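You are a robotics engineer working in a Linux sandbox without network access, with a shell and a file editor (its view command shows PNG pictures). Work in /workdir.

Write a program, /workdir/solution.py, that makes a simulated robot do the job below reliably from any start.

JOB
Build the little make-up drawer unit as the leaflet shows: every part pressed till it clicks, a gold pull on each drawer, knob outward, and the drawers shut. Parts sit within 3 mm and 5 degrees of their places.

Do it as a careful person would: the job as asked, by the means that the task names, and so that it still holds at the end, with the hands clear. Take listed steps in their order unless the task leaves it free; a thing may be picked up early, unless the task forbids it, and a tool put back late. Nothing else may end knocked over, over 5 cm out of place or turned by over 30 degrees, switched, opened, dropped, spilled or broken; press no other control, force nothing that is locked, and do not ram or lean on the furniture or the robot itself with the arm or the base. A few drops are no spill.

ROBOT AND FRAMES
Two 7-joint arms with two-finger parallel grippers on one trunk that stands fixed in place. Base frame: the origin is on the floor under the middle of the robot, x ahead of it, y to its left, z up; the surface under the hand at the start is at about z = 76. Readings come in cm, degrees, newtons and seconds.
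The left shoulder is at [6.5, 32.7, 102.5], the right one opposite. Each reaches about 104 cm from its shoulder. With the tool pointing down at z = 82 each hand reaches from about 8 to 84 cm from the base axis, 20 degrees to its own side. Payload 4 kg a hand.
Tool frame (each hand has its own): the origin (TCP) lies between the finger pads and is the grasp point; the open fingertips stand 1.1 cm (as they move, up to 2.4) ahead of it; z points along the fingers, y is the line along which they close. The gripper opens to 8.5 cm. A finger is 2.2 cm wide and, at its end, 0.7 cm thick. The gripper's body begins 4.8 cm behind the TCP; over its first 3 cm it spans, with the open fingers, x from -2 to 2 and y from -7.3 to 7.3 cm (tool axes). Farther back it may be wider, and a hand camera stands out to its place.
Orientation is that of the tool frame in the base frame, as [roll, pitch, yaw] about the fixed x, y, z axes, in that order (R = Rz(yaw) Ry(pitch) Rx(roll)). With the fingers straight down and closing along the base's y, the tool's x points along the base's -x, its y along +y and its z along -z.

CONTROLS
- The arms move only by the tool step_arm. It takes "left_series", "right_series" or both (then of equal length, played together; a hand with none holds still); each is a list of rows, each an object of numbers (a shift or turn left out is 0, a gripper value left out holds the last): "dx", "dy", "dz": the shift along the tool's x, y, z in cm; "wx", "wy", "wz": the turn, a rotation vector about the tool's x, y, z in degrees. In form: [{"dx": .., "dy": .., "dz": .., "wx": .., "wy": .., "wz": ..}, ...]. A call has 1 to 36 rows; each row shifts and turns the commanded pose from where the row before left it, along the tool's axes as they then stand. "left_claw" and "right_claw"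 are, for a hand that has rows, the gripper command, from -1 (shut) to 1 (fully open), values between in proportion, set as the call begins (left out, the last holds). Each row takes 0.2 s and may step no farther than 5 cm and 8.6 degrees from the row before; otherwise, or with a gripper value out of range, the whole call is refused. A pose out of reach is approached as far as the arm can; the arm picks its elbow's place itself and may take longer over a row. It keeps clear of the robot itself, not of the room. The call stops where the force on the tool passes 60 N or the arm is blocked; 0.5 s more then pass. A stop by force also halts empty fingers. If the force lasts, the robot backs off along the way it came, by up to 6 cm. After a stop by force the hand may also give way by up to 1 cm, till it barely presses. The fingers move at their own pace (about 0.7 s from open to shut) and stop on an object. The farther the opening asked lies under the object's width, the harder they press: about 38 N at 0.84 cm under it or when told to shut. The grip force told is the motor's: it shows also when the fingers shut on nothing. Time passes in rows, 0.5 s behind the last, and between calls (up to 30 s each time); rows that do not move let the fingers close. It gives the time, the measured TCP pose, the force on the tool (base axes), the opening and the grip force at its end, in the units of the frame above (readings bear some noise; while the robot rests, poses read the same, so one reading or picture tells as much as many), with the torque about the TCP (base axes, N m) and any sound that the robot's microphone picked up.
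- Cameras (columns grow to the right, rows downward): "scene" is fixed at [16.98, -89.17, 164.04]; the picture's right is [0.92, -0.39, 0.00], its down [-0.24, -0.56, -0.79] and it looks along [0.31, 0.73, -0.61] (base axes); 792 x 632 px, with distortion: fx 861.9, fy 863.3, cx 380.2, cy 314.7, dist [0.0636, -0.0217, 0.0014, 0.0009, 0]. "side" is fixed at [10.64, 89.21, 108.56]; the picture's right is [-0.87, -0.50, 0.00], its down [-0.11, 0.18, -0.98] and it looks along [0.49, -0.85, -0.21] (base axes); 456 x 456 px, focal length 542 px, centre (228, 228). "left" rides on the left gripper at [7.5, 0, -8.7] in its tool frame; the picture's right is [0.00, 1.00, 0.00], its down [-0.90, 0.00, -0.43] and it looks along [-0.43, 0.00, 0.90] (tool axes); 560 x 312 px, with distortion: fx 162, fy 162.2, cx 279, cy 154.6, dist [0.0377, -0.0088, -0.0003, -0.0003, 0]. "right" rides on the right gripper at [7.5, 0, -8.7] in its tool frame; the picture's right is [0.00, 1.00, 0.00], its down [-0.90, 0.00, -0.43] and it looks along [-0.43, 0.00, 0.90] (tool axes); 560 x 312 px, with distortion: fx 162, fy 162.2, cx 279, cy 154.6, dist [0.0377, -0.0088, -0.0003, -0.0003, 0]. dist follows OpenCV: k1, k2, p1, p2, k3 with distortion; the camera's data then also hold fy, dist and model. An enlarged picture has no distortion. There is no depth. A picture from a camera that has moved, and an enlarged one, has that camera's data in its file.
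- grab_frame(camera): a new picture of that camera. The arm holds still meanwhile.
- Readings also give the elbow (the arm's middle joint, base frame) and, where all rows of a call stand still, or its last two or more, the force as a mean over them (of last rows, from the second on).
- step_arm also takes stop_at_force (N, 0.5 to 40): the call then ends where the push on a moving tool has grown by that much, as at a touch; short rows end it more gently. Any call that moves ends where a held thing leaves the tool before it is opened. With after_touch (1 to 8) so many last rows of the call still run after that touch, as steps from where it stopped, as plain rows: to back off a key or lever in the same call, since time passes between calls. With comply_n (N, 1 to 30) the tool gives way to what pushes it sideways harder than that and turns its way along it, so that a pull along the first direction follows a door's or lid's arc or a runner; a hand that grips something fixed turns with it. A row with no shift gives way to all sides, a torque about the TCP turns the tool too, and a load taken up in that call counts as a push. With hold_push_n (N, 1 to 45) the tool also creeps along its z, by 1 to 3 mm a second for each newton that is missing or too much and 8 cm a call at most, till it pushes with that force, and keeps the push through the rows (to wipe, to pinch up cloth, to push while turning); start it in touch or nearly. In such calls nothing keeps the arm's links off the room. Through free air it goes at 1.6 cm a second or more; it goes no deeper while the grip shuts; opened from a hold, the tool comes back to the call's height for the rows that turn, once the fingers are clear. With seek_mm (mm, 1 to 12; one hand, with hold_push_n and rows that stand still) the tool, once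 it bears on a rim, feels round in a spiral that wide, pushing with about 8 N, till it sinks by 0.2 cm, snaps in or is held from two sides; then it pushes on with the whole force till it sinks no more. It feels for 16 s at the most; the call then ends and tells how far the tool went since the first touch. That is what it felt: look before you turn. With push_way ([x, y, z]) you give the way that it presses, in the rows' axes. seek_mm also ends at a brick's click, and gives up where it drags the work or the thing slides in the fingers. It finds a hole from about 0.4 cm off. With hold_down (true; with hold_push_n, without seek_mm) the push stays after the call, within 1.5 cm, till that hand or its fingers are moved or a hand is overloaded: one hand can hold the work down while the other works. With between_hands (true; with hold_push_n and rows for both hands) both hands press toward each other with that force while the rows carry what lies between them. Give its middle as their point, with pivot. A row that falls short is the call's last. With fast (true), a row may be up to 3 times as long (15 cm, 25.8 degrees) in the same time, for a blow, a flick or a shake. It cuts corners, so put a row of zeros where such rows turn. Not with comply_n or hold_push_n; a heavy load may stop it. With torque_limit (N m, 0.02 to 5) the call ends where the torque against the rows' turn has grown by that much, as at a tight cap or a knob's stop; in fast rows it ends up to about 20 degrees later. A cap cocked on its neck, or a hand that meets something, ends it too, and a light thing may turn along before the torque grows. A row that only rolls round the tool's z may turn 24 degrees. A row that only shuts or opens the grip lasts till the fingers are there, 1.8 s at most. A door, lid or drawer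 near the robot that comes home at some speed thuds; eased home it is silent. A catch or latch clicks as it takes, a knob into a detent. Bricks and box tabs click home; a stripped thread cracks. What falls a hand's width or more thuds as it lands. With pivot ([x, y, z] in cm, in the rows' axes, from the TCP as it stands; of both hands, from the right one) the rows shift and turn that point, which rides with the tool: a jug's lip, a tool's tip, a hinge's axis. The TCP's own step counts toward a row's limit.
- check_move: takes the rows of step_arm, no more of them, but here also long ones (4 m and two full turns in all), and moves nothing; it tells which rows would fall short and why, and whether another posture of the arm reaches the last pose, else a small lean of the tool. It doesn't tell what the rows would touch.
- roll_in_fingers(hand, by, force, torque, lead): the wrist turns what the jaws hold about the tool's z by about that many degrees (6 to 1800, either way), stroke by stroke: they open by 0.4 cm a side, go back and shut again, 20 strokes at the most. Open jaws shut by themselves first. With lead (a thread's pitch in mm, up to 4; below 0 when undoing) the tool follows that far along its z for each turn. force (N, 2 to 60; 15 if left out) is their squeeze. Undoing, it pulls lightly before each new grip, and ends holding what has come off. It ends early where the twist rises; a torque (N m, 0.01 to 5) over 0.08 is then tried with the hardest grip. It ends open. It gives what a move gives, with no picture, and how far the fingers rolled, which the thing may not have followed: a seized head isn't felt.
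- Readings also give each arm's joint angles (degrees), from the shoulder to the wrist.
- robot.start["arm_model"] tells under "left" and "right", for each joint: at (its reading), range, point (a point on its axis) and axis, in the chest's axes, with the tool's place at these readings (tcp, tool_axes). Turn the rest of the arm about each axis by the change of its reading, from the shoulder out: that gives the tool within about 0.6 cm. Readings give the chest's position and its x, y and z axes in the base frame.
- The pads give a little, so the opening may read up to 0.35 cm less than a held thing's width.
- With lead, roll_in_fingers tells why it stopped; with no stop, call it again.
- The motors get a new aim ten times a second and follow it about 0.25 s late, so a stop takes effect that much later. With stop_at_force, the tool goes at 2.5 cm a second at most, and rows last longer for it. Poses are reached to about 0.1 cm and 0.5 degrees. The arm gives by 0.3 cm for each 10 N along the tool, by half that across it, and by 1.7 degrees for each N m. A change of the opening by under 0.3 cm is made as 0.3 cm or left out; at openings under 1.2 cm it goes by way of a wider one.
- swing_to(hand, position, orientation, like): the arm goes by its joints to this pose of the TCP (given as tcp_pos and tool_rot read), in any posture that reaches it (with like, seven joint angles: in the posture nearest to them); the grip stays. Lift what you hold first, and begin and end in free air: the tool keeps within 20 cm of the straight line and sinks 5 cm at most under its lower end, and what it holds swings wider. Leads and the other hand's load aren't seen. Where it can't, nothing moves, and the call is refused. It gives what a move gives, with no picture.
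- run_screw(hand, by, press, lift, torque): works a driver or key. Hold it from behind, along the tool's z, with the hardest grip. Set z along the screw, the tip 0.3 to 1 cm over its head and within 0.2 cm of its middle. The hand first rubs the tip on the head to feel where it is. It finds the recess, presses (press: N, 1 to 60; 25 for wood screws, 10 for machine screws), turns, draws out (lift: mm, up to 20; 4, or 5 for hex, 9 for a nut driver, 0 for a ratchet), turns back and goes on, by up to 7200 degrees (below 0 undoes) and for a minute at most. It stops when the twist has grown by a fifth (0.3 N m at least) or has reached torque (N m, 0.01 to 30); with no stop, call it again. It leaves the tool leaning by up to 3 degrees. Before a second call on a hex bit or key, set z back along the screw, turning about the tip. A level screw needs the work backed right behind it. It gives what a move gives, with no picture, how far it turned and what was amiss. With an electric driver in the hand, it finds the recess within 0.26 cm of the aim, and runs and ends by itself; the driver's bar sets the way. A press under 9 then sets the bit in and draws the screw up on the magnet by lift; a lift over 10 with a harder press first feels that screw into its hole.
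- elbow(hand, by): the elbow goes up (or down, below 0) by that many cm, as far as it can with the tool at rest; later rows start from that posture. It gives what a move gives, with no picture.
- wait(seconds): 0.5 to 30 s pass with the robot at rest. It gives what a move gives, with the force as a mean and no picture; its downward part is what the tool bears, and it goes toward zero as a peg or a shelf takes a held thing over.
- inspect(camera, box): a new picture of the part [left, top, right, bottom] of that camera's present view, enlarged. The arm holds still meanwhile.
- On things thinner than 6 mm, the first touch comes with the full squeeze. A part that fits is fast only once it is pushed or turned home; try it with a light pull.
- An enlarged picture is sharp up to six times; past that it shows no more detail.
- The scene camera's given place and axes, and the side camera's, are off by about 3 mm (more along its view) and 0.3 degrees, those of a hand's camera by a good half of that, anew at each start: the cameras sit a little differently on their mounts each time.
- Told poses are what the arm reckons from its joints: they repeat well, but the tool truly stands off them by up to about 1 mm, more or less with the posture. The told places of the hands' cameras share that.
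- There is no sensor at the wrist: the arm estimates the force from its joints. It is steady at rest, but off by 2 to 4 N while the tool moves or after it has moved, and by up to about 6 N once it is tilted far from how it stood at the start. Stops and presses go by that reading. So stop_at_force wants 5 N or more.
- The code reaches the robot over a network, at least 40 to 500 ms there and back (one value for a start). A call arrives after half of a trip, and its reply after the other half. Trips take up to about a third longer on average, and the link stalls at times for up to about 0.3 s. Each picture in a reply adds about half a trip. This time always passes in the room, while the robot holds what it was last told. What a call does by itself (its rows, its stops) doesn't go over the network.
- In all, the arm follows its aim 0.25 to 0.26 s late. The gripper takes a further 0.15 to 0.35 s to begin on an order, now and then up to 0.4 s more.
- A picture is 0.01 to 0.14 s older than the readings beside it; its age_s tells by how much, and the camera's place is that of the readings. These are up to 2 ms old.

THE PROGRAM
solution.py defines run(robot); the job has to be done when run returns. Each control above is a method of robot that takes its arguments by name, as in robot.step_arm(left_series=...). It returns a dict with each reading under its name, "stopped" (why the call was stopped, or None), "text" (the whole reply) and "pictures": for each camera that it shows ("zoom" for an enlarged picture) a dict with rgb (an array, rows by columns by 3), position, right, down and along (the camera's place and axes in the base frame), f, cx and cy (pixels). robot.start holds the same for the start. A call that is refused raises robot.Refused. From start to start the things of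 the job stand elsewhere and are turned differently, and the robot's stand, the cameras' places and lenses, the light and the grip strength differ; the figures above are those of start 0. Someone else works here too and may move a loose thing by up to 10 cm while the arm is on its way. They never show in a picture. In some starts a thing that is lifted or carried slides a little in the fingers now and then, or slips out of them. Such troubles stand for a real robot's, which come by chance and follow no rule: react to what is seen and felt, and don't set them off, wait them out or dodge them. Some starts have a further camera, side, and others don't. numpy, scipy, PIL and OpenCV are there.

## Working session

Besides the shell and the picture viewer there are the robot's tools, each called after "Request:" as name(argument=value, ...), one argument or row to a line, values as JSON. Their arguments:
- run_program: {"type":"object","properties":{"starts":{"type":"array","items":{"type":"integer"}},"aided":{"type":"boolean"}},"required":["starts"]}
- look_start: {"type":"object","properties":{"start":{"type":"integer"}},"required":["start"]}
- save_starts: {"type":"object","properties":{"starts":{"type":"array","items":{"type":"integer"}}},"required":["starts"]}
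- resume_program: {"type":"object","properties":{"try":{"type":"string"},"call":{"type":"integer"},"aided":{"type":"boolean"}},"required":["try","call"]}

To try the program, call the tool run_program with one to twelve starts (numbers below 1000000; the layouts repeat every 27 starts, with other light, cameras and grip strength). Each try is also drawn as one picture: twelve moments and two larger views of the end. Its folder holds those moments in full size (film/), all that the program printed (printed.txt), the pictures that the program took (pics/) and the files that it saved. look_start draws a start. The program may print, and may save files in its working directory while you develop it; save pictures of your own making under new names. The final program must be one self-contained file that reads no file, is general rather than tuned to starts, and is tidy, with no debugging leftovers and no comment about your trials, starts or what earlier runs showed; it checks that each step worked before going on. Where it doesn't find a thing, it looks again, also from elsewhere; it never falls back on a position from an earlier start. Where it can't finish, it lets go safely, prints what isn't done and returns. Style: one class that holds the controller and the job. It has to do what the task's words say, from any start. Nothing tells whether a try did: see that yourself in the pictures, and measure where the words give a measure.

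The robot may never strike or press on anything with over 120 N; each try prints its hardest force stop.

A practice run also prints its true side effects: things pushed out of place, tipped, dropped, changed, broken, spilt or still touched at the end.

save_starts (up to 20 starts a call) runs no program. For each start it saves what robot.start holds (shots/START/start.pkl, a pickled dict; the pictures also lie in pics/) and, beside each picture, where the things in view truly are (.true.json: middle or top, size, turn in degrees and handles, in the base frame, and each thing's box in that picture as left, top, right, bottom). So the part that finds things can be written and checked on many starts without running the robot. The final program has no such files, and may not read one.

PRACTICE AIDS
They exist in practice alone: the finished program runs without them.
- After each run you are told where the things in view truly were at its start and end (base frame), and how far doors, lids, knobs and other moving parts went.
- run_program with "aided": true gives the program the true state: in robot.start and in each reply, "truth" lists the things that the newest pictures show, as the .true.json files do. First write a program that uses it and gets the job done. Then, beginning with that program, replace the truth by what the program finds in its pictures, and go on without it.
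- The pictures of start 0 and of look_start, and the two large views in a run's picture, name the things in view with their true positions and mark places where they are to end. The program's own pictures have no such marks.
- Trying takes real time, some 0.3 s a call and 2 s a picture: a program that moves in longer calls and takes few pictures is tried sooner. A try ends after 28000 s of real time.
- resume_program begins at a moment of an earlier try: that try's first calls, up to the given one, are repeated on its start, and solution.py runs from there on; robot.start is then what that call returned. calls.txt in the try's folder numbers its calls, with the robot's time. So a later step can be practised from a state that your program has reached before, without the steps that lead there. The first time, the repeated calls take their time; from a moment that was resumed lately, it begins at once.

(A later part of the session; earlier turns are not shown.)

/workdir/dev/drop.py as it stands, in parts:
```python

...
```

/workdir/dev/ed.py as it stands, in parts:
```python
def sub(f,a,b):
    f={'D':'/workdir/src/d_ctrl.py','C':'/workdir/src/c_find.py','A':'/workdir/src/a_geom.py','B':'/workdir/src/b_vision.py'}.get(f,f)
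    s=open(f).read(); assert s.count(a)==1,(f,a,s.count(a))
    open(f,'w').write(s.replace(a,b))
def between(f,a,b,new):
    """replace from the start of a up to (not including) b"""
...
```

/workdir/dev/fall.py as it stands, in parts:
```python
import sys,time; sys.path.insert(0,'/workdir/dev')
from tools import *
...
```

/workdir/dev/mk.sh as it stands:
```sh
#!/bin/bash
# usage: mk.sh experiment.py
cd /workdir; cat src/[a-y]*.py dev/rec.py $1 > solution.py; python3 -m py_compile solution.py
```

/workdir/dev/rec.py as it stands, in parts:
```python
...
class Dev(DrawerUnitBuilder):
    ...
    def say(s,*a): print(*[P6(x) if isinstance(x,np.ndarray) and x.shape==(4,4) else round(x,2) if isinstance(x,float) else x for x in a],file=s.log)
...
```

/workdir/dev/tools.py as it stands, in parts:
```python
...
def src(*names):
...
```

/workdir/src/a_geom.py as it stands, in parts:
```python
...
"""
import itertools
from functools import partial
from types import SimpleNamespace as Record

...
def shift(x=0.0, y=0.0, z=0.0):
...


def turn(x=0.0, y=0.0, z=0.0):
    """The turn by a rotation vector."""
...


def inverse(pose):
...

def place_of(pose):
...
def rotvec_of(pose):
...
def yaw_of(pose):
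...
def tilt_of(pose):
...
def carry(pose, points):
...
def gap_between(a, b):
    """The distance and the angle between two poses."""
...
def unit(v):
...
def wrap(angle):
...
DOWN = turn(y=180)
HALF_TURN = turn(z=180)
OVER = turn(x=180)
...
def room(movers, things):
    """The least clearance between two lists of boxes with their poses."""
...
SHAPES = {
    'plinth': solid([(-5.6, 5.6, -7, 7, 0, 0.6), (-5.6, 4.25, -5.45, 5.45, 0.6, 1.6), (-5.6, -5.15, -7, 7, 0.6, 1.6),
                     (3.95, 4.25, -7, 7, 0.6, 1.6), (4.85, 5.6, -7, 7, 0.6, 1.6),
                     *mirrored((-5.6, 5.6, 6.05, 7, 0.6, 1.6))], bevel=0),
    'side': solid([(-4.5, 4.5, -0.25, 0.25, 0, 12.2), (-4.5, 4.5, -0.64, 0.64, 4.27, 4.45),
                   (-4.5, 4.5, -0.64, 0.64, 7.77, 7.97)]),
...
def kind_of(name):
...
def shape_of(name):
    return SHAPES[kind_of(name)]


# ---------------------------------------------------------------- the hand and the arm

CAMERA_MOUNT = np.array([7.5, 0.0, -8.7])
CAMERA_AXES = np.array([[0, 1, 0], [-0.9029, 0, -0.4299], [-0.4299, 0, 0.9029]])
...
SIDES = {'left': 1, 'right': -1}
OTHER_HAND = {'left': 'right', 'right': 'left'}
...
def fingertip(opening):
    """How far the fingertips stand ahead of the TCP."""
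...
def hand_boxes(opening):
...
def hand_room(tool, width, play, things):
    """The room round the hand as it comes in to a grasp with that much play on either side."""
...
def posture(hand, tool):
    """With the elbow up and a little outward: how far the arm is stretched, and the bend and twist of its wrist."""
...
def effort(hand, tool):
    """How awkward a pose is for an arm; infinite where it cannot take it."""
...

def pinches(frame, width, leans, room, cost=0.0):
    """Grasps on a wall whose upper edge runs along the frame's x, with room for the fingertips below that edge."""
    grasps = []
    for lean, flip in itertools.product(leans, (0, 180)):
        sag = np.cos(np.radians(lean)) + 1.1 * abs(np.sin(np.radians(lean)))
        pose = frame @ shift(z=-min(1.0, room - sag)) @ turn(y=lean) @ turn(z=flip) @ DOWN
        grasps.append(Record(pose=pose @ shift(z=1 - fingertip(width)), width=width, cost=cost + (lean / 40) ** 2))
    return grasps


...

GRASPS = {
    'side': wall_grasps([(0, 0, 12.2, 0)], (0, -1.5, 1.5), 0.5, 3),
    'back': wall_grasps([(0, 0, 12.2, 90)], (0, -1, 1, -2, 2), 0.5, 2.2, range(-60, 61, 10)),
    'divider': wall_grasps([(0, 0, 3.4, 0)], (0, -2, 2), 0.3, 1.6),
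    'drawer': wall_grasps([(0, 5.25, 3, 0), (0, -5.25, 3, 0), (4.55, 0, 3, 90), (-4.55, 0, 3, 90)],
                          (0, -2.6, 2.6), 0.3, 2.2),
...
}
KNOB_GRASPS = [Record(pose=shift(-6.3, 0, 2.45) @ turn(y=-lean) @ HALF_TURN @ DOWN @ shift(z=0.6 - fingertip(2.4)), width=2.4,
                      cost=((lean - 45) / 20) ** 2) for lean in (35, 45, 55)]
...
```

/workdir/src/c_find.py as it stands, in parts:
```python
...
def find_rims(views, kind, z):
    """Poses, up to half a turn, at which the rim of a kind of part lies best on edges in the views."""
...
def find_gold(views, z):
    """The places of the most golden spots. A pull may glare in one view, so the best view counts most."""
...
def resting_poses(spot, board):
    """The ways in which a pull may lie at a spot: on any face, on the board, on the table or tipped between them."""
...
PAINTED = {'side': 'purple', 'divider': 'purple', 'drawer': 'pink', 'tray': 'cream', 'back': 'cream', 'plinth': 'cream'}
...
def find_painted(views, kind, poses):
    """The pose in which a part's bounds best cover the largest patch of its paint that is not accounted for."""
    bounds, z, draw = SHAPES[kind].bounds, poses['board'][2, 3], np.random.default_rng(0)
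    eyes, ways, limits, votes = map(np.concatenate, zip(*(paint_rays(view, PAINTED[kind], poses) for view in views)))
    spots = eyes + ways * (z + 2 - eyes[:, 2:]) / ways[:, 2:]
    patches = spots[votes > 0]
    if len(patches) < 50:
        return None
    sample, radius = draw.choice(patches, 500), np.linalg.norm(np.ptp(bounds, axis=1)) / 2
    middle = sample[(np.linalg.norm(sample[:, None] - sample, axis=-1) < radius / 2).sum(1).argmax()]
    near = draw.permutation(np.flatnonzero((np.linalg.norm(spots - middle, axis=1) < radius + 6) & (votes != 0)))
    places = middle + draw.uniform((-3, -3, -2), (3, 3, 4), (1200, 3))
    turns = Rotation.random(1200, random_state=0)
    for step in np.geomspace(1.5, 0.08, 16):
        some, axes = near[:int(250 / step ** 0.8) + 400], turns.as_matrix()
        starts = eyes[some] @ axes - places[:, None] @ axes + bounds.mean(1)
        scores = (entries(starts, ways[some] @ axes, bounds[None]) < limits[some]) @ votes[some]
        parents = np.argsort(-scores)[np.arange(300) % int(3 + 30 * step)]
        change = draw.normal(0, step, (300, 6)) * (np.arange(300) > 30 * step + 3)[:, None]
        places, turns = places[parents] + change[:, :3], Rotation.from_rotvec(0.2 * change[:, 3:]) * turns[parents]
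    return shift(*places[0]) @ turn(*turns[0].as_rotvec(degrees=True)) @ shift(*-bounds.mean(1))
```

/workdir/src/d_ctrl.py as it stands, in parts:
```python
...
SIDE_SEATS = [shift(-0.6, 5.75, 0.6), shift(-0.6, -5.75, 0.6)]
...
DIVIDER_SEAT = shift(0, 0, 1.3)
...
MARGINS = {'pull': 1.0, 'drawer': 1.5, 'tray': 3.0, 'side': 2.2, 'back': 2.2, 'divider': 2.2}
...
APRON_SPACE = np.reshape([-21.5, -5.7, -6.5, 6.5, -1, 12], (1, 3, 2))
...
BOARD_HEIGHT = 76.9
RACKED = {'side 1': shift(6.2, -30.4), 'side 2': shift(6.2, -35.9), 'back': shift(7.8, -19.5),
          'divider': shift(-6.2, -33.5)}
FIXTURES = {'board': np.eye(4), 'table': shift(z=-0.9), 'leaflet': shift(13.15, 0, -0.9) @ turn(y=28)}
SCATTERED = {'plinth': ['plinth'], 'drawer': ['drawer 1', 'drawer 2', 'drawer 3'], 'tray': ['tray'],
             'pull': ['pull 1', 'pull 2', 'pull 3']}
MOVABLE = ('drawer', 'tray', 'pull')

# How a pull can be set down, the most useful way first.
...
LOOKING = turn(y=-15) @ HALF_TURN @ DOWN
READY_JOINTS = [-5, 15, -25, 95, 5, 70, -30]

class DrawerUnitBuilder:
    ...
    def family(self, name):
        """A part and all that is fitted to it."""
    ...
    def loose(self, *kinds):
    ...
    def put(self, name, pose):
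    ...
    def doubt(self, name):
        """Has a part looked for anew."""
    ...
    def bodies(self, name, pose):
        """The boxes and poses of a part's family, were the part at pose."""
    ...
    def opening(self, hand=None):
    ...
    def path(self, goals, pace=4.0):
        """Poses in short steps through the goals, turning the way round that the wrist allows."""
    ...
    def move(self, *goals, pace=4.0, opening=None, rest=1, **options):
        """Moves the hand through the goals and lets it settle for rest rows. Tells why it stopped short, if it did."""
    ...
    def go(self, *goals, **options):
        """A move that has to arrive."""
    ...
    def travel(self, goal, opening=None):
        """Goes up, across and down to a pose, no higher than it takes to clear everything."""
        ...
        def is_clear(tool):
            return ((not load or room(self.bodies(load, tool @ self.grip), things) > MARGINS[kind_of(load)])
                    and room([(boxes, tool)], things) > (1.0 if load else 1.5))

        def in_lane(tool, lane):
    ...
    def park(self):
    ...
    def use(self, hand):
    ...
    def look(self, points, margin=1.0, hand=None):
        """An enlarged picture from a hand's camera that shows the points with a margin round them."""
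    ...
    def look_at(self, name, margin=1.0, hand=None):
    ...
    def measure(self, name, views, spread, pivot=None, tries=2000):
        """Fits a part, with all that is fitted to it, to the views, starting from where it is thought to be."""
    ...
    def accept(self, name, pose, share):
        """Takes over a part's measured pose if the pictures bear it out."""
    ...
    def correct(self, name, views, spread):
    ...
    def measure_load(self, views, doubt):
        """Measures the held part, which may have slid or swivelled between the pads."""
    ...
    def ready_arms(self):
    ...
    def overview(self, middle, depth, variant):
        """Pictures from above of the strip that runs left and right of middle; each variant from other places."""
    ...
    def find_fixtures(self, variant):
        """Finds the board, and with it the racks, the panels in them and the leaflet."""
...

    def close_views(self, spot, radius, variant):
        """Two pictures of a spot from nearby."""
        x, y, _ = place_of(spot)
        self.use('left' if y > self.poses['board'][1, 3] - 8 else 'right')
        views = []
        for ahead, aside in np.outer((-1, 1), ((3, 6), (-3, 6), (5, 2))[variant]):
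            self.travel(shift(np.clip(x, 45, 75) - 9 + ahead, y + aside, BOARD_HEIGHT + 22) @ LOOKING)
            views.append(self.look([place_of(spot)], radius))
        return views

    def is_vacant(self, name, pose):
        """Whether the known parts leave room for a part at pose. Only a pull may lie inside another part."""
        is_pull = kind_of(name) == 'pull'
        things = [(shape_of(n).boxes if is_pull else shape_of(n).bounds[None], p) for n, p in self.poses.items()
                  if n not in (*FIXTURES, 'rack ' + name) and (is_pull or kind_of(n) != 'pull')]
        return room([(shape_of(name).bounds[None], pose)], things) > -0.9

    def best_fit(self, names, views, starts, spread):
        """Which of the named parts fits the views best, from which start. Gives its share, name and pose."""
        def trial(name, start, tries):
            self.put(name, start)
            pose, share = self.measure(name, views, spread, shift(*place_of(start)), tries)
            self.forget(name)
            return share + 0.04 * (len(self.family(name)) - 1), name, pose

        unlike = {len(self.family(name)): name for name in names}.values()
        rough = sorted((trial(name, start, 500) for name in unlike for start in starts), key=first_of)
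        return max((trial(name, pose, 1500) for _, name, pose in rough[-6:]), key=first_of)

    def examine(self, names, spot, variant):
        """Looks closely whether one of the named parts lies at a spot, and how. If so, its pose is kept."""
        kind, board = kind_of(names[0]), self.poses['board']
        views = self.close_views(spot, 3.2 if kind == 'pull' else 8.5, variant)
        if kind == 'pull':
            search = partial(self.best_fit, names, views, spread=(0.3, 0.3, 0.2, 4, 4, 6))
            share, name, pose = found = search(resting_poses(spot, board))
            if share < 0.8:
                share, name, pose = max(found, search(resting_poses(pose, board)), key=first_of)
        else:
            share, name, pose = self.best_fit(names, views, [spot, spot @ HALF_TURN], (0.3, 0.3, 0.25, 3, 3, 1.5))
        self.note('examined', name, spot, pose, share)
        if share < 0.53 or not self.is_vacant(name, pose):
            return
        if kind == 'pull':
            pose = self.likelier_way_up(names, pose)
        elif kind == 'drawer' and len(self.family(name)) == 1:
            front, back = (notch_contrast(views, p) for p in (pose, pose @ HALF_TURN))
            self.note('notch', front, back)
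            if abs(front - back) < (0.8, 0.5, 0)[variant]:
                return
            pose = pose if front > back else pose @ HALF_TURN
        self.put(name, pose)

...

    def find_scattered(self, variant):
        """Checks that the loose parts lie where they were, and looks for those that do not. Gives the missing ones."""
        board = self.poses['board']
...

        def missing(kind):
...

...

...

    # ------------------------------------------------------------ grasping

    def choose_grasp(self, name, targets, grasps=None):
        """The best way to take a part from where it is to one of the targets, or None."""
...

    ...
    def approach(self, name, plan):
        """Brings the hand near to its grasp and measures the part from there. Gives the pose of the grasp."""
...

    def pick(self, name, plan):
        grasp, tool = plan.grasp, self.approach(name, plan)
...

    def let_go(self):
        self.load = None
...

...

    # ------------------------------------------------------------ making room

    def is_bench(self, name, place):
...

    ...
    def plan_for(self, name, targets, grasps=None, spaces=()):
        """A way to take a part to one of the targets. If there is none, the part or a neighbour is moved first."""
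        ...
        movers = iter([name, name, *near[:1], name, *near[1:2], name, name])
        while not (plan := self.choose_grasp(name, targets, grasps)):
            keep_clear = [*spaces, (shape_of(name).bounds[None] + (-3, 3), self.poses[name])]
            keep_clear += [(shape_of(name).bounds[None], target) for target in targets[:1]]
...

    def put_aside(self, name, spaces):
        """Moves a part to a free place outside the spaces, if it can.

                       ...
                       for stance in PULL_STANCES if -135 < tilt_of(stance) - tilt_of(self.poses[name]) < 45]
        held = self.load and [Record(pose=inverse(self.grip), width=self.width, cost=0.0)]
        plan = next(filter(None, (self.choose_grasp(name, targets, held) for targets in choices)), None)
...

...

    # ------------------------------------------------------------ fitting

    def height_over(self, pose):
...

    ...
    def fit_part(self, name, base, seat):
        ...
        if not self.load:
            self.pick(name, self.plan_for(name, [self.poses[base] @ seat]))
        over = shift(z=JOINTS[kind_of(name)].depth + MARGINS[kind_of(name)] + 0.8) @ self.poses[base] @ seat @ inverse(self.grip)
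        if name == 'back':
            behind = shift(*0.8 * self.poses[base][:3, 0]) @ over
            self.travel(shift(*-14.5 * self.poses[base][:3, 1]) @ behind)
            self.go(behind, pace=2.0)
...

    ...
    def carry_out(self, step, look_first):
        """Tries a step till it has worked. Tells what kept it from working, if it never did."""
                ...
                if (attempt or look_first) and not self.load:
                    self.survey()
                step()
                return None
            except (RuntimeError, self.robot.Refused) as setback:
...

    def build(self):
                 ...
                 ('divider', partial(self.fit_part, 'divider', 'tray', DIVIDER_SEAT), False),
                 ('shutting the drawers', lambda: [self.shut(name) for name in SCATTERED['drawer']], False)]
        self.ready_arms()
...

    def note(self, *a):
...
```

```bash
cd /workdir && cat > /tmp/p.py <<'E'
import sys; sys.path.insert(0,'/workdir/dev')
from ed import *
sub('A','''import itertools
''','''import itertools
from collections import namedtuple
''')
between('A','def pinches(','GRASPS = {','''# The tool's pose in the part's frame, the width between the pads, how little the grasp is liked, and how much
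# farther the fingertips go to be sure of touching down.
Grasp = namedtuple('Grasp', 'pose width cost sink', defaults=[0.0])


def tips_at(frame, width, cost, depth=0.0, sink=0.0):
    """The grasp that comes down the frame's z and closes along its y, with the fingertips at depth under its origin."""
    return Grasp(frame @ DOWN @ shift(z=depth - fingertip(width)), width, cost, sink)


def pinches(frame, width, leans, room, cost=0.0):
    """Grasps on a wall whose upper edge runs along the frame's x, with room for the fingertips below that edge."""
    grasps = []
    for lean, flip in itertools.product(leans, (0, 180)):
        sag = np.cos(np.radians(lean)) + 1.1 * abs(np.sin(np.radians(lean)))
        pads = frame @ shift(z=-min(1.0, room - sag)) @ turn(y=lean) @ turn(z=flip)
        grasps.append(tips_at(pads, width, cost + (lean / 40) ** 2, depth=1.0))
    return grasps


def wall_grasps(walls, offsets, width, room, leans=(0, -15, 15, -30, 30, -45, 45)):
    """Grasps along walls given as (x, y, z, yaw) of the middle of their upper edges."""
    return [grasp for *place, yaw in walls for offset in offsets for grasp in
            pinches(shift(*place) @ turn(z=yaw) @ shift(offset), width, leans, room, (offset / 4) ** 2)]


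def pull_grasps():
    """Grasps on a pull from all sides, across any of its three pairs of faces."""
    pairs = [(shift(-0.85), 2.4, 0.5), (shift(-0.3), 2.4, 0.6), (turn(z=90), 2.15, 0.0), (turn(x=90), 1.6, 0.5)]
    return [tips_at(frame @ turn(y=angle) @ turn(z=flip), width, cost + 2 * (0.55 - depth), depth)
            for frame, width, cost in pairs for angle in range(0, 360, 15) for flip in (0, 180)
            for depth in (0.55, 0.25, -0.05)]


def edge_grasps(length, height, thickness, yaw=0):
    """Grasps on all four edges of a panel."""
    edges = [(0, length, height), (90, height, length), (180, length, height), (270, height, length)]
    frames = [turn(z=yaw) @ shift(z=height / 2) @ turn(y=angle) @ shift(end * (along / 2 - 1.5), 0, across / 2)
              for angle, along, across in edges for end in (0, -1, 1)]
    return [grasp for frame in frames for grasp in pinches(frame, thickness, range(-60, 61, 20), 3)]


def face_grasps(height, width, stand_off, offsets):
    """Grasps from either face of a panel, across a band along it whose middle lies at that height."""
    return [tips_at(shift(offset, 0, height) @ turn(x=face) @ turn(z=flip), width, 2 + rank / 4, -stand_off, sink=0.5)
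            for rank, offset in enumerate(offsets) for face in (90, -90) for flip in (0, 180)]


''')
s=open('/workdir/src/a_geom.py').read()
s=s[:s.index('KNOB_GRASPS = ')]+'''
# Grasps that only serve to lift a fallen panel, which the other hand then takes over.
LIFTS = {'side': edge_grasps(9, 12.2, 0.5) + face_grasps(6.12, 3.7, 0.55, (0, -1.5, 1.5, -3, 3)),
         'back': edge_grasps(12, 12.2, 0.5, 90),
         'divider': edge_grasps(10.3, 3.4, 0.3) + face_grasps(1.7, 3.4, 0.15, (-3, 3, -4, 4, -1.5, 1.5, 0))}

KNOB_GRASPS = [tips_at(shift(-6.3, 0, 2.45) @ turn(y=-lean) @ HALF_TURN, 2.4, ((lean - 45) / 20) ** 2, depth=0.6)
               for lean in (35, 45, 55)]
DRAWER_POKES = [tips_at(shift(-8.3, 0, 2.2) @ turn(y=-lean) @ HALF_TURN @ shift(1.1), 0, ((lean - 45) / 20) ** 2)
                for lean in (35, 45, 55)]
TRAY_POKES = [tips_at(shift(0, 0, 2.3) @ turn(z=heading) @ turn(y=-lean) @ HALF_TURN, 0, (lean / 30) ** 2)
              for heading in (-40, 0, 40) for lean in (0, 10, 20, 30)]
'''
open('/workdir/src/a_geom.py','w').write(s)

sub('C','''    spots = eyes + ways * (z + 2 - eyes[:, 2:]) / ways[:, 2:]
''','''    spots = eyes + ways * (limits[:, None] - 1.5)
''')
sub('C','''    bounds, z, draw = SHAPES[kind].bounds, poses['board'][2, 3], np.random.default_rng(0)
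''','''    bounds, draw = SHAPES[kind].bounds, np.random.default_rng(0)
''')
sub('C','''    return shift(*places[0]) @ turn(*turns[0].as_rotvec(degrees=True)) @ shift(*-bounds.mean(1))
''','''    size, alike = np.ptp(bounds, axis=1), Rotation.create_group('O')
    alike = alike[np.abs(np.abs(alike.apply(size)) - size).max(1) < 0.3]
    pose = min((turn(*rotvec) for rotvec in (turns[0] * alike).as_rotvec(degrees=True)), key=tilt_of)
    return shift(*places[0]) @ pose @ shift(*-bounds.mean(1))
''')
sub('C','"""The pose in which a part\'s bounds best cover the largest patch of its paint that is not accounted for."""','"""The most upright pose in which a part\'s bounds cover the largest patch of its paint that is not accounted for."""')

sub('D','''            return ((not load or room(self.bodies(load, tool @ self.grip), things) > MARGINS[kind_of(load)])
                    and room([(boxes, tool)], things) > (1.0 if load else 1.5))
''','''            return ((not load or room(self.bodies(load, tool @ self.grip), things) > MARGINS[kind_of(load)])
                    and room([(boxes, tool)], things) > (1.0 if load else 1.5) and posture(self.hand, tool)[0] > 28)
''')
between('D','    def close_views(','    def best_fit(','''    def close_views(self, spot, radius, variant):
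        """Two pictures of a spot from nearby."""
        x, y, z = spot
        self.use('left' if y > self.poses['board'][1, 3] - 8 else 'right')
        views = []
        for ahead, aside in np.outer((-1, 1), ((3, 6), (-3, 6), (5, 2))[variant]):
            self.travel(shift(np.clip(x, 45, 75) - 9 + ahead, y + aside, max(BOARD_HEIGHT + 22, z + 16)) @ LOOKING)
            views.append(self.look([spot], radius))
        return views

    def is_vacant(self, kind, pose):
        """Whether the known parts leave room for a part at pose. Only a pull may lie inside another part."""
        things = [(shape_of(n).boxes if kind == 'pull' else shape_of(n).bounds[None], p) for n, p in self.poses.items()
                  if n not in FIXTURES and (kind == 'pull' or kind_of(n) != 'pull')]
        return room([(SHAPES[kind].bounds[None], pose)], things) > -0.9

    def is_covered(self, name, pose):
        """Whether a loose part lies over a part at pose."""
        above = [(shape_of(n).boxes, self.poses[n]) for n in self.loose(*PAINTED) if n != 'plinth'
                 and carry(self.poses[n], shape_of(n).bounds.mean(1))[2] > pose[2, 3] + 0.5]
        return room([(shape_of(name).bounds[None], shift(z=1.5) @ pose)], above) < -0.2

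''')
between('D','    def examine(','        if kind == \'pull\':\n            pose = self.likelier','''    def examine(self, names, spot, variant):
        """Looks closely whether one of the named parts lies at a spot, and how. If so, its pose is kept."""
        kind, board = kind_of(names[0]), self.poses['board']
        views = self.close_views(carry(spot, SHAPES[kind].bounds.mean(1)), 3.2 if kind == 'pull' else 8.5, variant)
        if kind == 'pull':
            search = partial(self.best_fit, names, views, spread=(0.3, 0.3, 0.2, 4, 4, 6))
            share, name, pose = found = search(resting_poses(spot, board))
            if share < 0.8:
                share, name, pose = max(found, search(resting_poses(pose, board)), key=first_of)
        else:
            starts = [spot @ turn(z=yaw) for yaw in range(0, 360, 90 if kind in SCATTERED else 360)]
            share, name, pose = self.best_fit(names, views, starts, (0.3, 0.3, 0.25, 3, 3, 2))
        self.note('examined', name, spot, pose, share)
        if share < 0.53 or kind == 'pull' and not self.is_vacant(kind, pose):
            return
''')
between('D','    def find_scattered(','    # ------------------------------------------------------------ grasping','''    def missing(self, *kinds):
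        return [name for name in PARTS if kind_of(name) in kinds and name not in self.poses]

    def check_parts(self, views, spots):
        """Doubts the loose parts that do not lie where they were."""
        for name in self.loose(*KINDS):
            kind, pose = kind_of(name), self.poses[name]
            if kind == 'plinth' and len(self.family(name)) > 1:
                self.correct(name, views, (0.5, 0.5, 0.05, 0.1, 0.1, 2))
                continue
            if name in RACKED:
                seen, share = self.measure(name, views, (0.2, 0.2, 0.1, 2, 2, 1), tries=500)
                unmoved = share > 0.45 and gap_between(seen, pose)[1] < 3
            else:
                unmoved = any(np.linalg.norm((pose - spot)[:2, 3]) < (1.6 if kind == 'pull' else 1) and
                              (kind == 'pull' or abs(wrap(2 * (yaw_of(pose) - yaw_of(spot)))) < 12) for spot in spots[kind])
            if not unmoved:
                self.note('lost', name)
                self.doubt(name)

    def find_parts(self, variant):
        """Checks that the loose parts lie where they were, and looks for those that do not."""
        board = self.poses['board']
        views = self.overview(board, 38, variant)
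        spots = {kind: find_gold(views, board[2, 3]) if kind == 'pull' else find_rims(views, kind, board[2, 3])
                 for kind in SCATTERED if self.loose(kind) or self.missing(kind)}
        self.check_parts(views, spots)
        for kind in spots:
            near = (spot for spot in spots[kind] if (np.abs((spot - board)[:2, 3]) < (21, 51)).all())
            free = (spot for spot in near if self.is_vacant(kind, spot))
            for spot in itertools.islice(free, len(self.missing(kind)) + 3):
                if self.missing(kind):
                    self.examine(self.missing(kind), spot, variant)
        for name in self.missing(*PAINTED):
            spot = find_painted(views, kind_of(name), self.poses) if self.missing(kind_of(name)) else None
            if spot is not None:
                self.examine(self.missing(kind_of(name)), spot, variant)
            if name in RACKED and name not in self.poses:
                self.examine([name], board @ RACKED[name], variant)
        for name in self.missing(*KINDS):
            if name in self.former and self.is_covered(name, self.former[name]):
                self.put(name, self.former[name])

    def survey(self):
        for variant in range(3):
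            if 'board' not in self.poses:
                self.find_fixtures(variant)
            if 'board' in self.poses:
                self.find_parts(variant)
            if not self.missing(*KINDS):
                return
        raise RuntimeError(f'a {kind_of(self.missing(*KINDS)[0])} is not to be found')

''')
sub('D','''SCATTERED = {'plinth': ['plinth'], 'drawer': ['drawer 1', 'drawer 2', 'drawer 3'], 'tray': ['tray'],
             'pull': ['pull 1', 'pull 2', 'pull 3']}
MOVABLE = ('drawer', 'tray', 'pull')
''','''
DRAWERS = ['drawer 1', 'drawer 2', 'drawer 3']
PARTS = ['plinth', *RACKED, *DRAWERS, 'tray', 'pull 1', 'pull 2', 'pull 3']
MOVABLE = ('drawer', 'tray', 'pull')
SCATTERED = ('plinth', *MOVABLE)
KINDS = (*SCATTERED, 'side', 'back', 'divider')
''')
sub('D',"for name in SCATTERED['drawer']]","for name in DRAWERS]")
between('D','    def pick(','    def let_go(','''    def take(self, name, plan):
        grasp = plan.grasp
        tool = self.approach(name, plan)
        self.go(tool @ shift(z=-3), tool @ shift(z=grasp.sink), pace=1.0, stop_at_force=12)
        slip = inverse(self.tool()) @ tool
        self.move(opening=0, rest=5)
        if not -0.2 < self.opening() - grasp.width < 0.3:
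            raise RuntimeError(f'the fingers missed the {kind_of(name)}')
        self.grip = shift(slip[0, 3], 0, slip[2, 3]) @ turn(y=rotvec_of(slip)[1]) @ inverse(plan.symmetry @ grasp.pose)
        self.origin = self.poses[name] = self.poses[name] @ inverse(plan.symmetry)
        self.load = name

    def pick(self, name, plan):
        self.take(name, plan)
        self.go(shift(z=MARGINS[kind_of(name)] + 0.4) @ self.aims[self.hand], pace=1.0)

''')
sub('D','''    # ------------------------------------------------------------ making room
''','''    def grip_suits(self, target):
        """Whether the held panel can be pressed in at the target: that takes a grip near its upper edge's middle."""
        x, y, z = carry(inverse(self.grip), (0, 0, 1.4))
        return (np.hypot(x, y) < 3.2 and z > shape_of(self.load).bounds[2, 1] - 3
                and effort(self.hand, target @ inverse(self.grip)) < np.inf)

    def plan_meeting(self, target):
        """Where and how the other hand can take the held panel by its upper edge, best so as to reach the target."""
        taker, given = OTHER_HAND[self.hand], inverse(self.grip)
        middle = shift(*shape_of(self.load).bounds.mean(1))
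        options = []
        for grasp, flip in itertools.product(GRASPS[kind_of(self.load)], (np.eye(4), middle @ OVER @ inverse(middle))):
            taken = flip @ grasp.pose
            gap = hand_room(taken, grasp.width, 0.9, [(hand_boxes(self.width + 1.1), given)])
            up, left = -unit(given[:3, 2] + taken[:3, 2]), SIDES[taker] * unit(given[:3, 2] - taken[:3, 2])
            facing = np.eye(4)
            facing[:3, :3] = np.cross(left, up), left, up
            for yaw, symmetry in itertools.product((0, -25, 25), (np.eye(4), HALF_TURN)) if gap > 0.6 else ():
                meeting = MEETING @ turn(z=yaw) @ facing @ inverse(middle)
                cost = (grasp.cost - min(gap, 1.5) + effort(self.hand, meeting @ given) + effort(taker, meeting @ taken)
                        + min(effort(taker, target @ symmetry @ grasp.pose), 50))
                options.append(Record(cost=cost, hand=taker, grasp=grasp, symmetry=symmetry, play=0.9, flip=flip,
                                      giver=meeting @ given))
        return min((option for option in options if option.cost < np.inf), key=lambda o: o.cost, default=None)

    def hand_over(self, target):
        """Passes the held panel to the other hand."""
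        name, plan = self.load, self.plan_meeting(target)
        if not plan:
            raise RuntimeError(f'the {kind_of(name)} cannot be handed over')
        self.grip = self.grip @ plan.flip
        self.travel(plan.giver)
        self.accept(name, *self.measure_load([self.look_at(name)], doubt=3))
        keeper = self.hand, self.width, self.grip
        self.hand, self.load = plan.hand, None
        try:
            self.travel(self.poses[name] @ plan.grasp.pose @ shift(z=-12))
            self.take(name, plan)
            self.origin = self.poses['board'] @ RACKED[name]
            keeper, (self.hand, self.width, _) = (self.hand, self.width, self.grip), keeper
        finally:
            self.let_go()
            self.park()
            (self.hand, self.width, self.grip), self.load = keeper, name

    # ------------------------------------------------------------ making room
''')
sub('D','''        while not (plan := self.choose_grasp(name, targets, grasps)):
''','''        lifts = LIFTS.get(kind_of(name))
        while not (plan := self.choose_grasp(name, targets, grasps)
                   or lifts and self.choose_grasp(name, [self.poses[name]], lifts)):
''')
sub('D',"held = self.load and [Record(pose=inverse(self.grip), width=self.width, cost=0.0)]","held = self.load and [Grasp(inverse(self.grip), self.width, 0.0)]")
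sub('D','''    # ------------------------------------------------------------ fitting
''','''    def right_fallen(self):
        """Sets the drawers and the tray that lie aslant or on top of something on free places."""
        for name in sorted(self.loose('drawer', 'tray'), key=lambda n: -self.poses[n][2, 3]):
            if tilt_of(self.poses[name]) > 5 or self.poses[name][2, 3] > BOARD_HEIGHT + 0.6:
                self.put_aside(name, [(APRON_SPACE, self.poses['plinth'])])

    # ------------------------------------------------------------ fitting
''')
sub('D','''            self.pick(name, self.plan_for(name, [self.poses[base] @ seat]))
        over =''','''            self.pick(name, self.plan_for(name, [self.poses[base] @ seat]))
        for _ in range(3):
            if name in RACKED and not self.grip_suits(self.poses[base] @ seat):
                self.hand_over(self.poses[base] @ seat)
        over =''')
sub('D','''                    self.survey()
''','''                    self.survey()
                    self.right_fallen()
''')
sub('D','''READY_JOINTS =''','''MEETING = shift(48, 0, 106)
READY_JOINTS =''')
E
python3 /tmp/p.py && cat > /tmp/q.py <<'E'
import sys; sys.path.insert(0,'/workdir/dev')
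from tools import *
g=src()
h={}
exec(open('dev/src_old4/a_geom.py').read(),h)
for k in ('KNOB_GRASPS','TRAY_POKES','DRAWER_POKES'): print(k,max(np.abs(a.pose-b.pose).max()+abs(a.cost-b.cost) for a,b in zip(g[k],h[k])))
for k in g['GRASPS']: print(k,len(g['GRASPS'][k]),max(np.abs(a.pose-b.pose).max()+abs(a.cost-b.cost) for a,b in zip(g['GRASPS'][k],h['GRASPS'][k])))
print({k:len(v) for k,v in g['LIFTS'].items()})
E
python3 /tmp/q.py; python3 dev/fall.py 27 28 29 31 32 34 35 | cut -c1-120; cat dev/mock_all.sh; cat dev/mock*.py | head -120
```

```text
KNOB_GRASPS 0.0
TRAY_POKES 0.0
DRAWER_POKES 4.440892098500626e-16
side 42 0.0
back 130 0.0
divider 42 0.0
drawer 168 0.0
tray 126 0.0
pull 576 0.0
{'side': 188, 'back': 168, 'divider': 196}
27 drawer 2 1.7s [64.3 38.3 78.6] tilt 3 | true ([64.4, 38.0, 78.4], 0) [-0.1  0.3  0.2]
27 side 1 1.7s [ 56.2 -16.9  79.4] tilt 75 | true ([56.0, -16.9, 80.0], 104) [ 0.2 -0.  -0.6]
27 divider 1.7s [54.1 -7.1 79.3] tilt 87 | true ([54.0, -7.2, 79.7], 87) [ 0.1  0.1 -0.4]
28 drawer 2 1.6s [66.5 32.6 78.3] tilt 3 | true ([66.4, 32.6, 78.4], 0) [ 0.1  0.  -0.1]
28 side 1 1.7s [ 61.6 -19.5  80.3] tilt 86 | true ([61.6, -19.5, 80.7], 90) [ 0.   0.  -0.4]
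28 divider 1.7s [61.6 -5.8 77.2] tilt 89 | true ([61.5, -6.0, 77.0], 90) [0.1 0.2 0.2]
29 drawer 1 1.6s [59.3 -0.  80.7] tilt 12 | true ([59.3, -0.1, 80.5], 10) [-0.   0.1  0.2]
29 side 1 1.6s [ 63.1 -34.2  81.8] tilt 76 | true ([63.0, -34.1, 81.4], 76) [ 0.1 -0.1  0.4]
29 back 1.8s [ 74.8 -19.9  82.6] tilt 5 | true ([74.4, -20.0, 83.8], 8) [ 0.4  0.1 -1.2]
29 divider 1.9s [ 60.6 -40.4  78.5] tilt 3 | true ([60.3, -40.5, 78.6], 0) [ 0.3  0.1 -0.1]
31 drawer 2 1.7s [58.  26.3 79.7] tilt 15 | true ([58.0, 26.4, 79.9], 17) [ 0.  -0.1 -0.2]
31 side 1 1.8s [ 57.9 -14.7  79.7] tilt 69 | true ([57.8, -14.6, 80.2], 74) [ 0.1 -0.1 -0.5]
31 side 2 1.8s [ 63.  -32.3  82. ] tilt 10 | true ([62.7, -32.3, 83.0], 2) [ 0.3 -0.  -1. ]
31 divider 1.7s [ 60.2 -18.2  80.1] tilt 78 | true ([59.4, -17.9, 80.8], 92) [ 0.8 -0.3 -0.7]
32 drawer 1 1.5s [68.8 31.9 78.3] tilt 4 | true ([68.9, 32.0, 78.4], 0) [-0.1 -0.1 -0.1]
32 side 1 1.5s [55.9  3.9 80.7] tilt 87 | true ([55.9, 3.9, 80.5], 90) [-0.  -0.   0.2]
32 divider 1.5s [ 61.7 -27.7  76.8] tilt 83 | true ([61.8, -27.8, 77.0], 90) [-0.1  0.1 -0.2]
34 drawer 1 1.5s [56.5 15.4 81.3] tilt 4 | true ([56.4, 15.4, 81.4], 0) [ 0.1 -0.  -0.1]
34 side 1 1.5s [56.4 -6.7 79.4] tilt 89 | true ([56.4, -6.7, 79.0], 88) [ 0.  -0.   0.4]
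34 divider 1.6s [54.6 -9.1 78.5] tilt 72 | true ([54.3, -9.2, 79.0], 80) [ 0.3  0.1 -0.5]
35 drawer 1 1.5s [49.3  7.7 80.9] tilt 21 | true ([49.3, 7.9, 80.4], 19) [-0.  -0.2  0.5]
35 back 1.5s [ 63.4 -16.1  78.2] tilt 78 | true ([63.4, -16.1, 78.3], 90) [-0.   0.  -0.1]
35 divider 1.6s [47.8 -8.7 77.2] tilt 80 | true ([47.8, -8.9, 77.0], 90) [0.  0.2 0.2]
#!/bin/bash
cd /workdir; bash dev/mk.sh dev/m1.py
(MOCKDIR=/tmp/mock1 python3 -u dev/mock.py $1 > /tmp/m1.txt 2>&1) & (MOCKDIR=/tmp/mock2 python3 -u dev/mock.py $2 > /tmp/m2.txt 2>&1); wait; cat /tmp/m1.txt /tmp/m2.txt | cut -c1-330
"""kinematic mock with blank pictures: python3 mock.py START"""
import sys,os,pickle,runpy,time,numpy as np
sys.path.insert(0,'/workdir/dev')
from tools import things,src
from scipy.spatial.transform import Rotation as Ro
g=src('a'); globals().update({k:v for k,v in g.items() if not k.startswith('__')})
class Robot:
    class Refused(Exception): pass
    def __init__(s,n):
        s.start=pickle.load(open(f'/workdir/shots/{n}/start.pkl','rb')); s.truth=things(n)
        if not any('plinth' in t['name'] for t in s.truth):
            b=[t for t in s.truth if 'back panel' in t['name']][0]['centre']
            s.truth.append(dict(name='cream plinth',centre=[b[0]-1.7,b[1]+19.5,77.7],yaw=-90,tilt=0))
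        s.start['truth']=s.truth; s.t=0; s.P={}; s.w={}; s.tw={}
        for h in SIDES:
            s.P[h]=shift(*s.start[h+'_tcp_pos']); s.P[h][:3,:3]=Ro.from_euler('xyz',s.start[h+'_tool_rot'],degrees=True).as_matrix(); s.w[h]=8.5; s.tw[h]=posture(h,s.P[h])[2]
    def reply(s,**k):
        r=dict(time=round(s.t,1),text='',stopped=None,pictures={},truth=s.truth)
        for h in SIDES:
            r.update({h+'_tcp_pos':s.P[h][:3,3].round(2).tolist(),h+'_tool_rot':Ro.from_matrix(s.P[h][:3,:3]).as_euler('xyz',degrees=True).round(1).tolist(),h+'_width':s.w[h],h+'_ft_force':[0,0,0],h+'_joint angles':[-5,15,-25,95,5,70,-SIDES[h]*s.tw[h]]})
        r.update(k); return r
    def step_arm(s,**k):
        for h in SIDES:
            rows=k.get(h+'_series')
            if not rows: continue
            assert len(rows)<=36
            if h+'_claw' in k:
                w=(k[h+'_claw']+1)*4.25; f=sys._getframe(); s.w[h]=w
                while f and f.f_code.co_name!='pick': f=f.f_back
                if f and w<.01: s.w[h]=f.f_locals['plan'].grasp.width
            for r in rows:
                d=[r[a] for a in('dx','dy','dz')]; w=[r[a] for a in('wx','wy','wz')]
                assert np.linalg.norm(d)<=5 and np.linalg.norm(w)<=8.6,(d,w)
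                s.P[h]=s.P[h]@shift(*d)@turn(*w); s.t+=.2
                st,bend,tw=posture(h,s.P[h]); s.tw[h]+=wrap(tw-s.tw[h])
                if st>73.3 or abs(s.tw[h])>165 or bend>118 or bend<12:
                    if s.t>getattr(s,'last',-99)+20: print('posture!',h,round(s.t),np.round([st,bend,s.tw[h]]))
                    s.last=s.t
        s.t+=.5; return s.reply(text='heard: snap')
    def swing_to(s,hand,position,orientation,like):
        s.P[hand]=shift(*position); s.P[hand][:3,:3]=Ro.from_euler('xyz',orientation,degrees=True).as_matrix(); s.tw[hand]=posture(hand,s.P[hand])[2]; return s.reply()
    def inspect(s,camera,box):
        P=s.P[camera]; A=CAMERA_AXES@P[:3,:3].T; k=560/(box[2]-box[0])
        return s.reply(pictures={'zoom':dict(rgb=np.zeros((312,560,3),np.uint8),position=carry(P,CAMERA_MOUNT),right=A[0],down=A[1],along=A[2],f=162*k,cx=(279-box[0])*k,cy=(154.6-box[1])*k)})
D=os.environ.get('MOCKDIR','/tmp/mock'); os.makedirs(D,exist_ok=True); os.chdir(D)
for n in sys.argv[1:]:
    os.environ['START']=n; r=Robot(int(n)); t=time.time(); G={}; exec(compile(open('/workdir/solution.py').read(),'solution.py','exec'),G); G['fit']=lambda v,s,p,*a,**k:(p,1.0); r.G=G; G['run'](r); print('start',n,'done',round(r.t),round(time.time()-t,1))
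    os.system("grep -h -A42 -E 'Traceback' log.txt | tail -3 | grep -v SystemError | grep Error; grep -E 'PLAN|SETBACK' log.txt | sed -E 's/PLAN (.)[a-z]+ ?([0-9]?) (.)[a-z]+ ([0-9.]+).*/\\1\\2\\3:\\4/' | tr '\\n' ' '; echo")
```

```bash
cd /workdir && cat > /tmp/p.py <<'E'
import sys; sys.path.insert(0,'/workdir/dev')
from ed import *
between('D','        if kind == \'pull\':\n            search =','        self.note(\'examined\'','''
        def search(pose):
            if kind == 'pull':
                return self.best_fit(names, views, resting_poses(pose, board), (0.3, 0.3, 0.2, 4, 4, 6))
            starts = [pose @ turn(z=yaw) for yaw in range(0, 360, 90)] if kind in SCATTERED else [
                shift(z=z) @ pose for z in (0, -0.5, 0.5)]
            return self.best_fit(names, views, starts, (0.3, 0.3, 0.25, 4, 4, 2))

        share, name, pose = found = search(spot)
        if share < 0.8:
            share, name, pose = max(found, search(pose), key=first_of)
''')
sub('D',"pose, share = self.measure(name, views, spread, shift(*place_of(start)), tries)","pose, share = self.measure(name, views, spread, shift(*middle_of(name, start)), tries)")
sub('D',"self.close_views(carry(spot, SHAPES[kind].bounds.mean(1)), 3.2","self.close_views(middle_of(kind, spot), 3.2")
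sub('D',"and carry(self.poses[n], shape_of(n).bounds.mean(1))[2] > pose[2, 3] + 0.5]","and middle_of(n, self.poses[n])[2] > pose[2, 3] + 0.5]")
sub('D',"middle = shift(*shape_of(self.load).bounds.mean(1))","middle = shift(*middle_of(self.load))")
sub('A','''    return SHAPES[kind_of(name)]
''','''    return SHAPES[kind_of(name)]


def middle_of(name, pose=np.eye(4)):
    return carry(pose, shape_of(name).bounds.mean(1))
''')
E
python3 /tmp/p.py; sed -i "s/f.f_code.co_name!='pick'/f.f_code.co_name!='take'/" dev/mock.py; cat dev/m1.py; cat > dev/e8.py <<'E'
def main(b):
    rng=np.random.default_rng(int(abs(b.readings['right_tcp_pos'][0]*1000+b.readings['left_tcp_pos'][1]*100+b.robot.start['pictures']['left']['f']*1e3)))
    b.tag='cal'; b.ready_arms(); b.tag='survey'; b.survey()
    which=rng.choice(2)
    b.drops={('side 1','side 2')[which]:rng.uniform(.1,.9),'divider':rng.uniform(.3,.8)}
    def tilts(): b.say('TRUE',[(t['name'][:6],t['centre'],t['tilt']) for t in b.readings['truth'] if 'side' in t['name'] or 'divider' in t['name']])
    for n,seat in list(zip(('side 1','side 2'),SIDE_SEATS))[:which+1]:
        b.tag=n; t=b.carry_out(partial(b.fit_part,n,'plinth',seat),False); b.say('RESULT',n,t); tilts()
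        if t: return
    b.tag='divider'
    def first():
        b.pick('divider',b.plan_for('divider',[b.poses['plinth']@shift(-3,0,14)])); b.travel(b.poses['plinth']@shift(-3,0,18)@inverse(b.grip))
    todo=iter([first])
    t=b.carry_out(lambda: next(todo,lambda: b.fit_part('divider','tray',DIVIDER_SEAT))(),False); b.say('RESULT divider',t); tilts()
    b.say('DONE')
E
cat dev/drop.py dev/e8.py > /tmp/e.py; bash dev/mk.sh /tmp/e.py
```

```text
import os
def stub_survey(b):
    if 'board' not in b.poses:
        T=b.truth; bd=[t for t in T if 'kit board' in t['name']][0]['centre']; board=shift(bd[0],bd[1],76.9)
        b.poses.update({name: board @ place for name, place in {**FIXTURES, **RACKED}.items()})
        b.poses.update({'rack ' + name: b.poses[name] @ turn(z=90 * (name == 'back')) for name in RACKED})
        b.parks = {hand: board @ shift(-24, 38 * side, 29) @ turn(x=-20 * side) @ turn(z=70 * side - 180) @ DOWN for hand, side in SIDES.items()}
        cnt={}
        for t in T:
            k={'pink drawer':'drawer','gold drawer pull':'pull','cream top tray':'tray','cream plinth':'plinth'}.get(t['name'])
            if not k: continue
            cnt[k]=cnt.get(k,0)+1; n=k if k in('tray','plinth') else f'{k} {cnt[k]}'
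            x,y,z=t['centre']; p=shift(x,y,76.9+0.8*(k=='pull'))@turn(z=t['yaw']+90)
            if k=='pull' and t['tilt']>5:
                ax=np.cross((0,0,1),unit(way_out(p,board))); p=shift(x,y,z)@turn(*t['tilt']*ax)@turn(z=t['yaw']+90)
            elif k=='pull' and os.environ.get('FLIP'): p=p@OVER
            b.poses[n]=p
    for n in list(b.former): b.put(n,b.former.pop(n))
def main(b):
    b.survey=lambda: stub_survey(b)
    b.build()
_note=Dev.note
def note(s,*a):
    _note(s,*a)
    if a[0]=='PLAN': s.plans=getattr(s,'plans',[])+[(a[1],dict(s.poses))]
    if a[0]=='SETBACK':
        import traceback
        _pk.dump(s.plans+[('fail',dict(s.poses))],open('/tmp/fail_%s.pkl'%os.environ.get('START'),'wb'))
        print(' < '.join(f.name+':'+f.line[:40] for f in traceback.extract_tb(__import__('sys').exc_info()[2])[::-1])); raise SystemError
Dev.note=note
```

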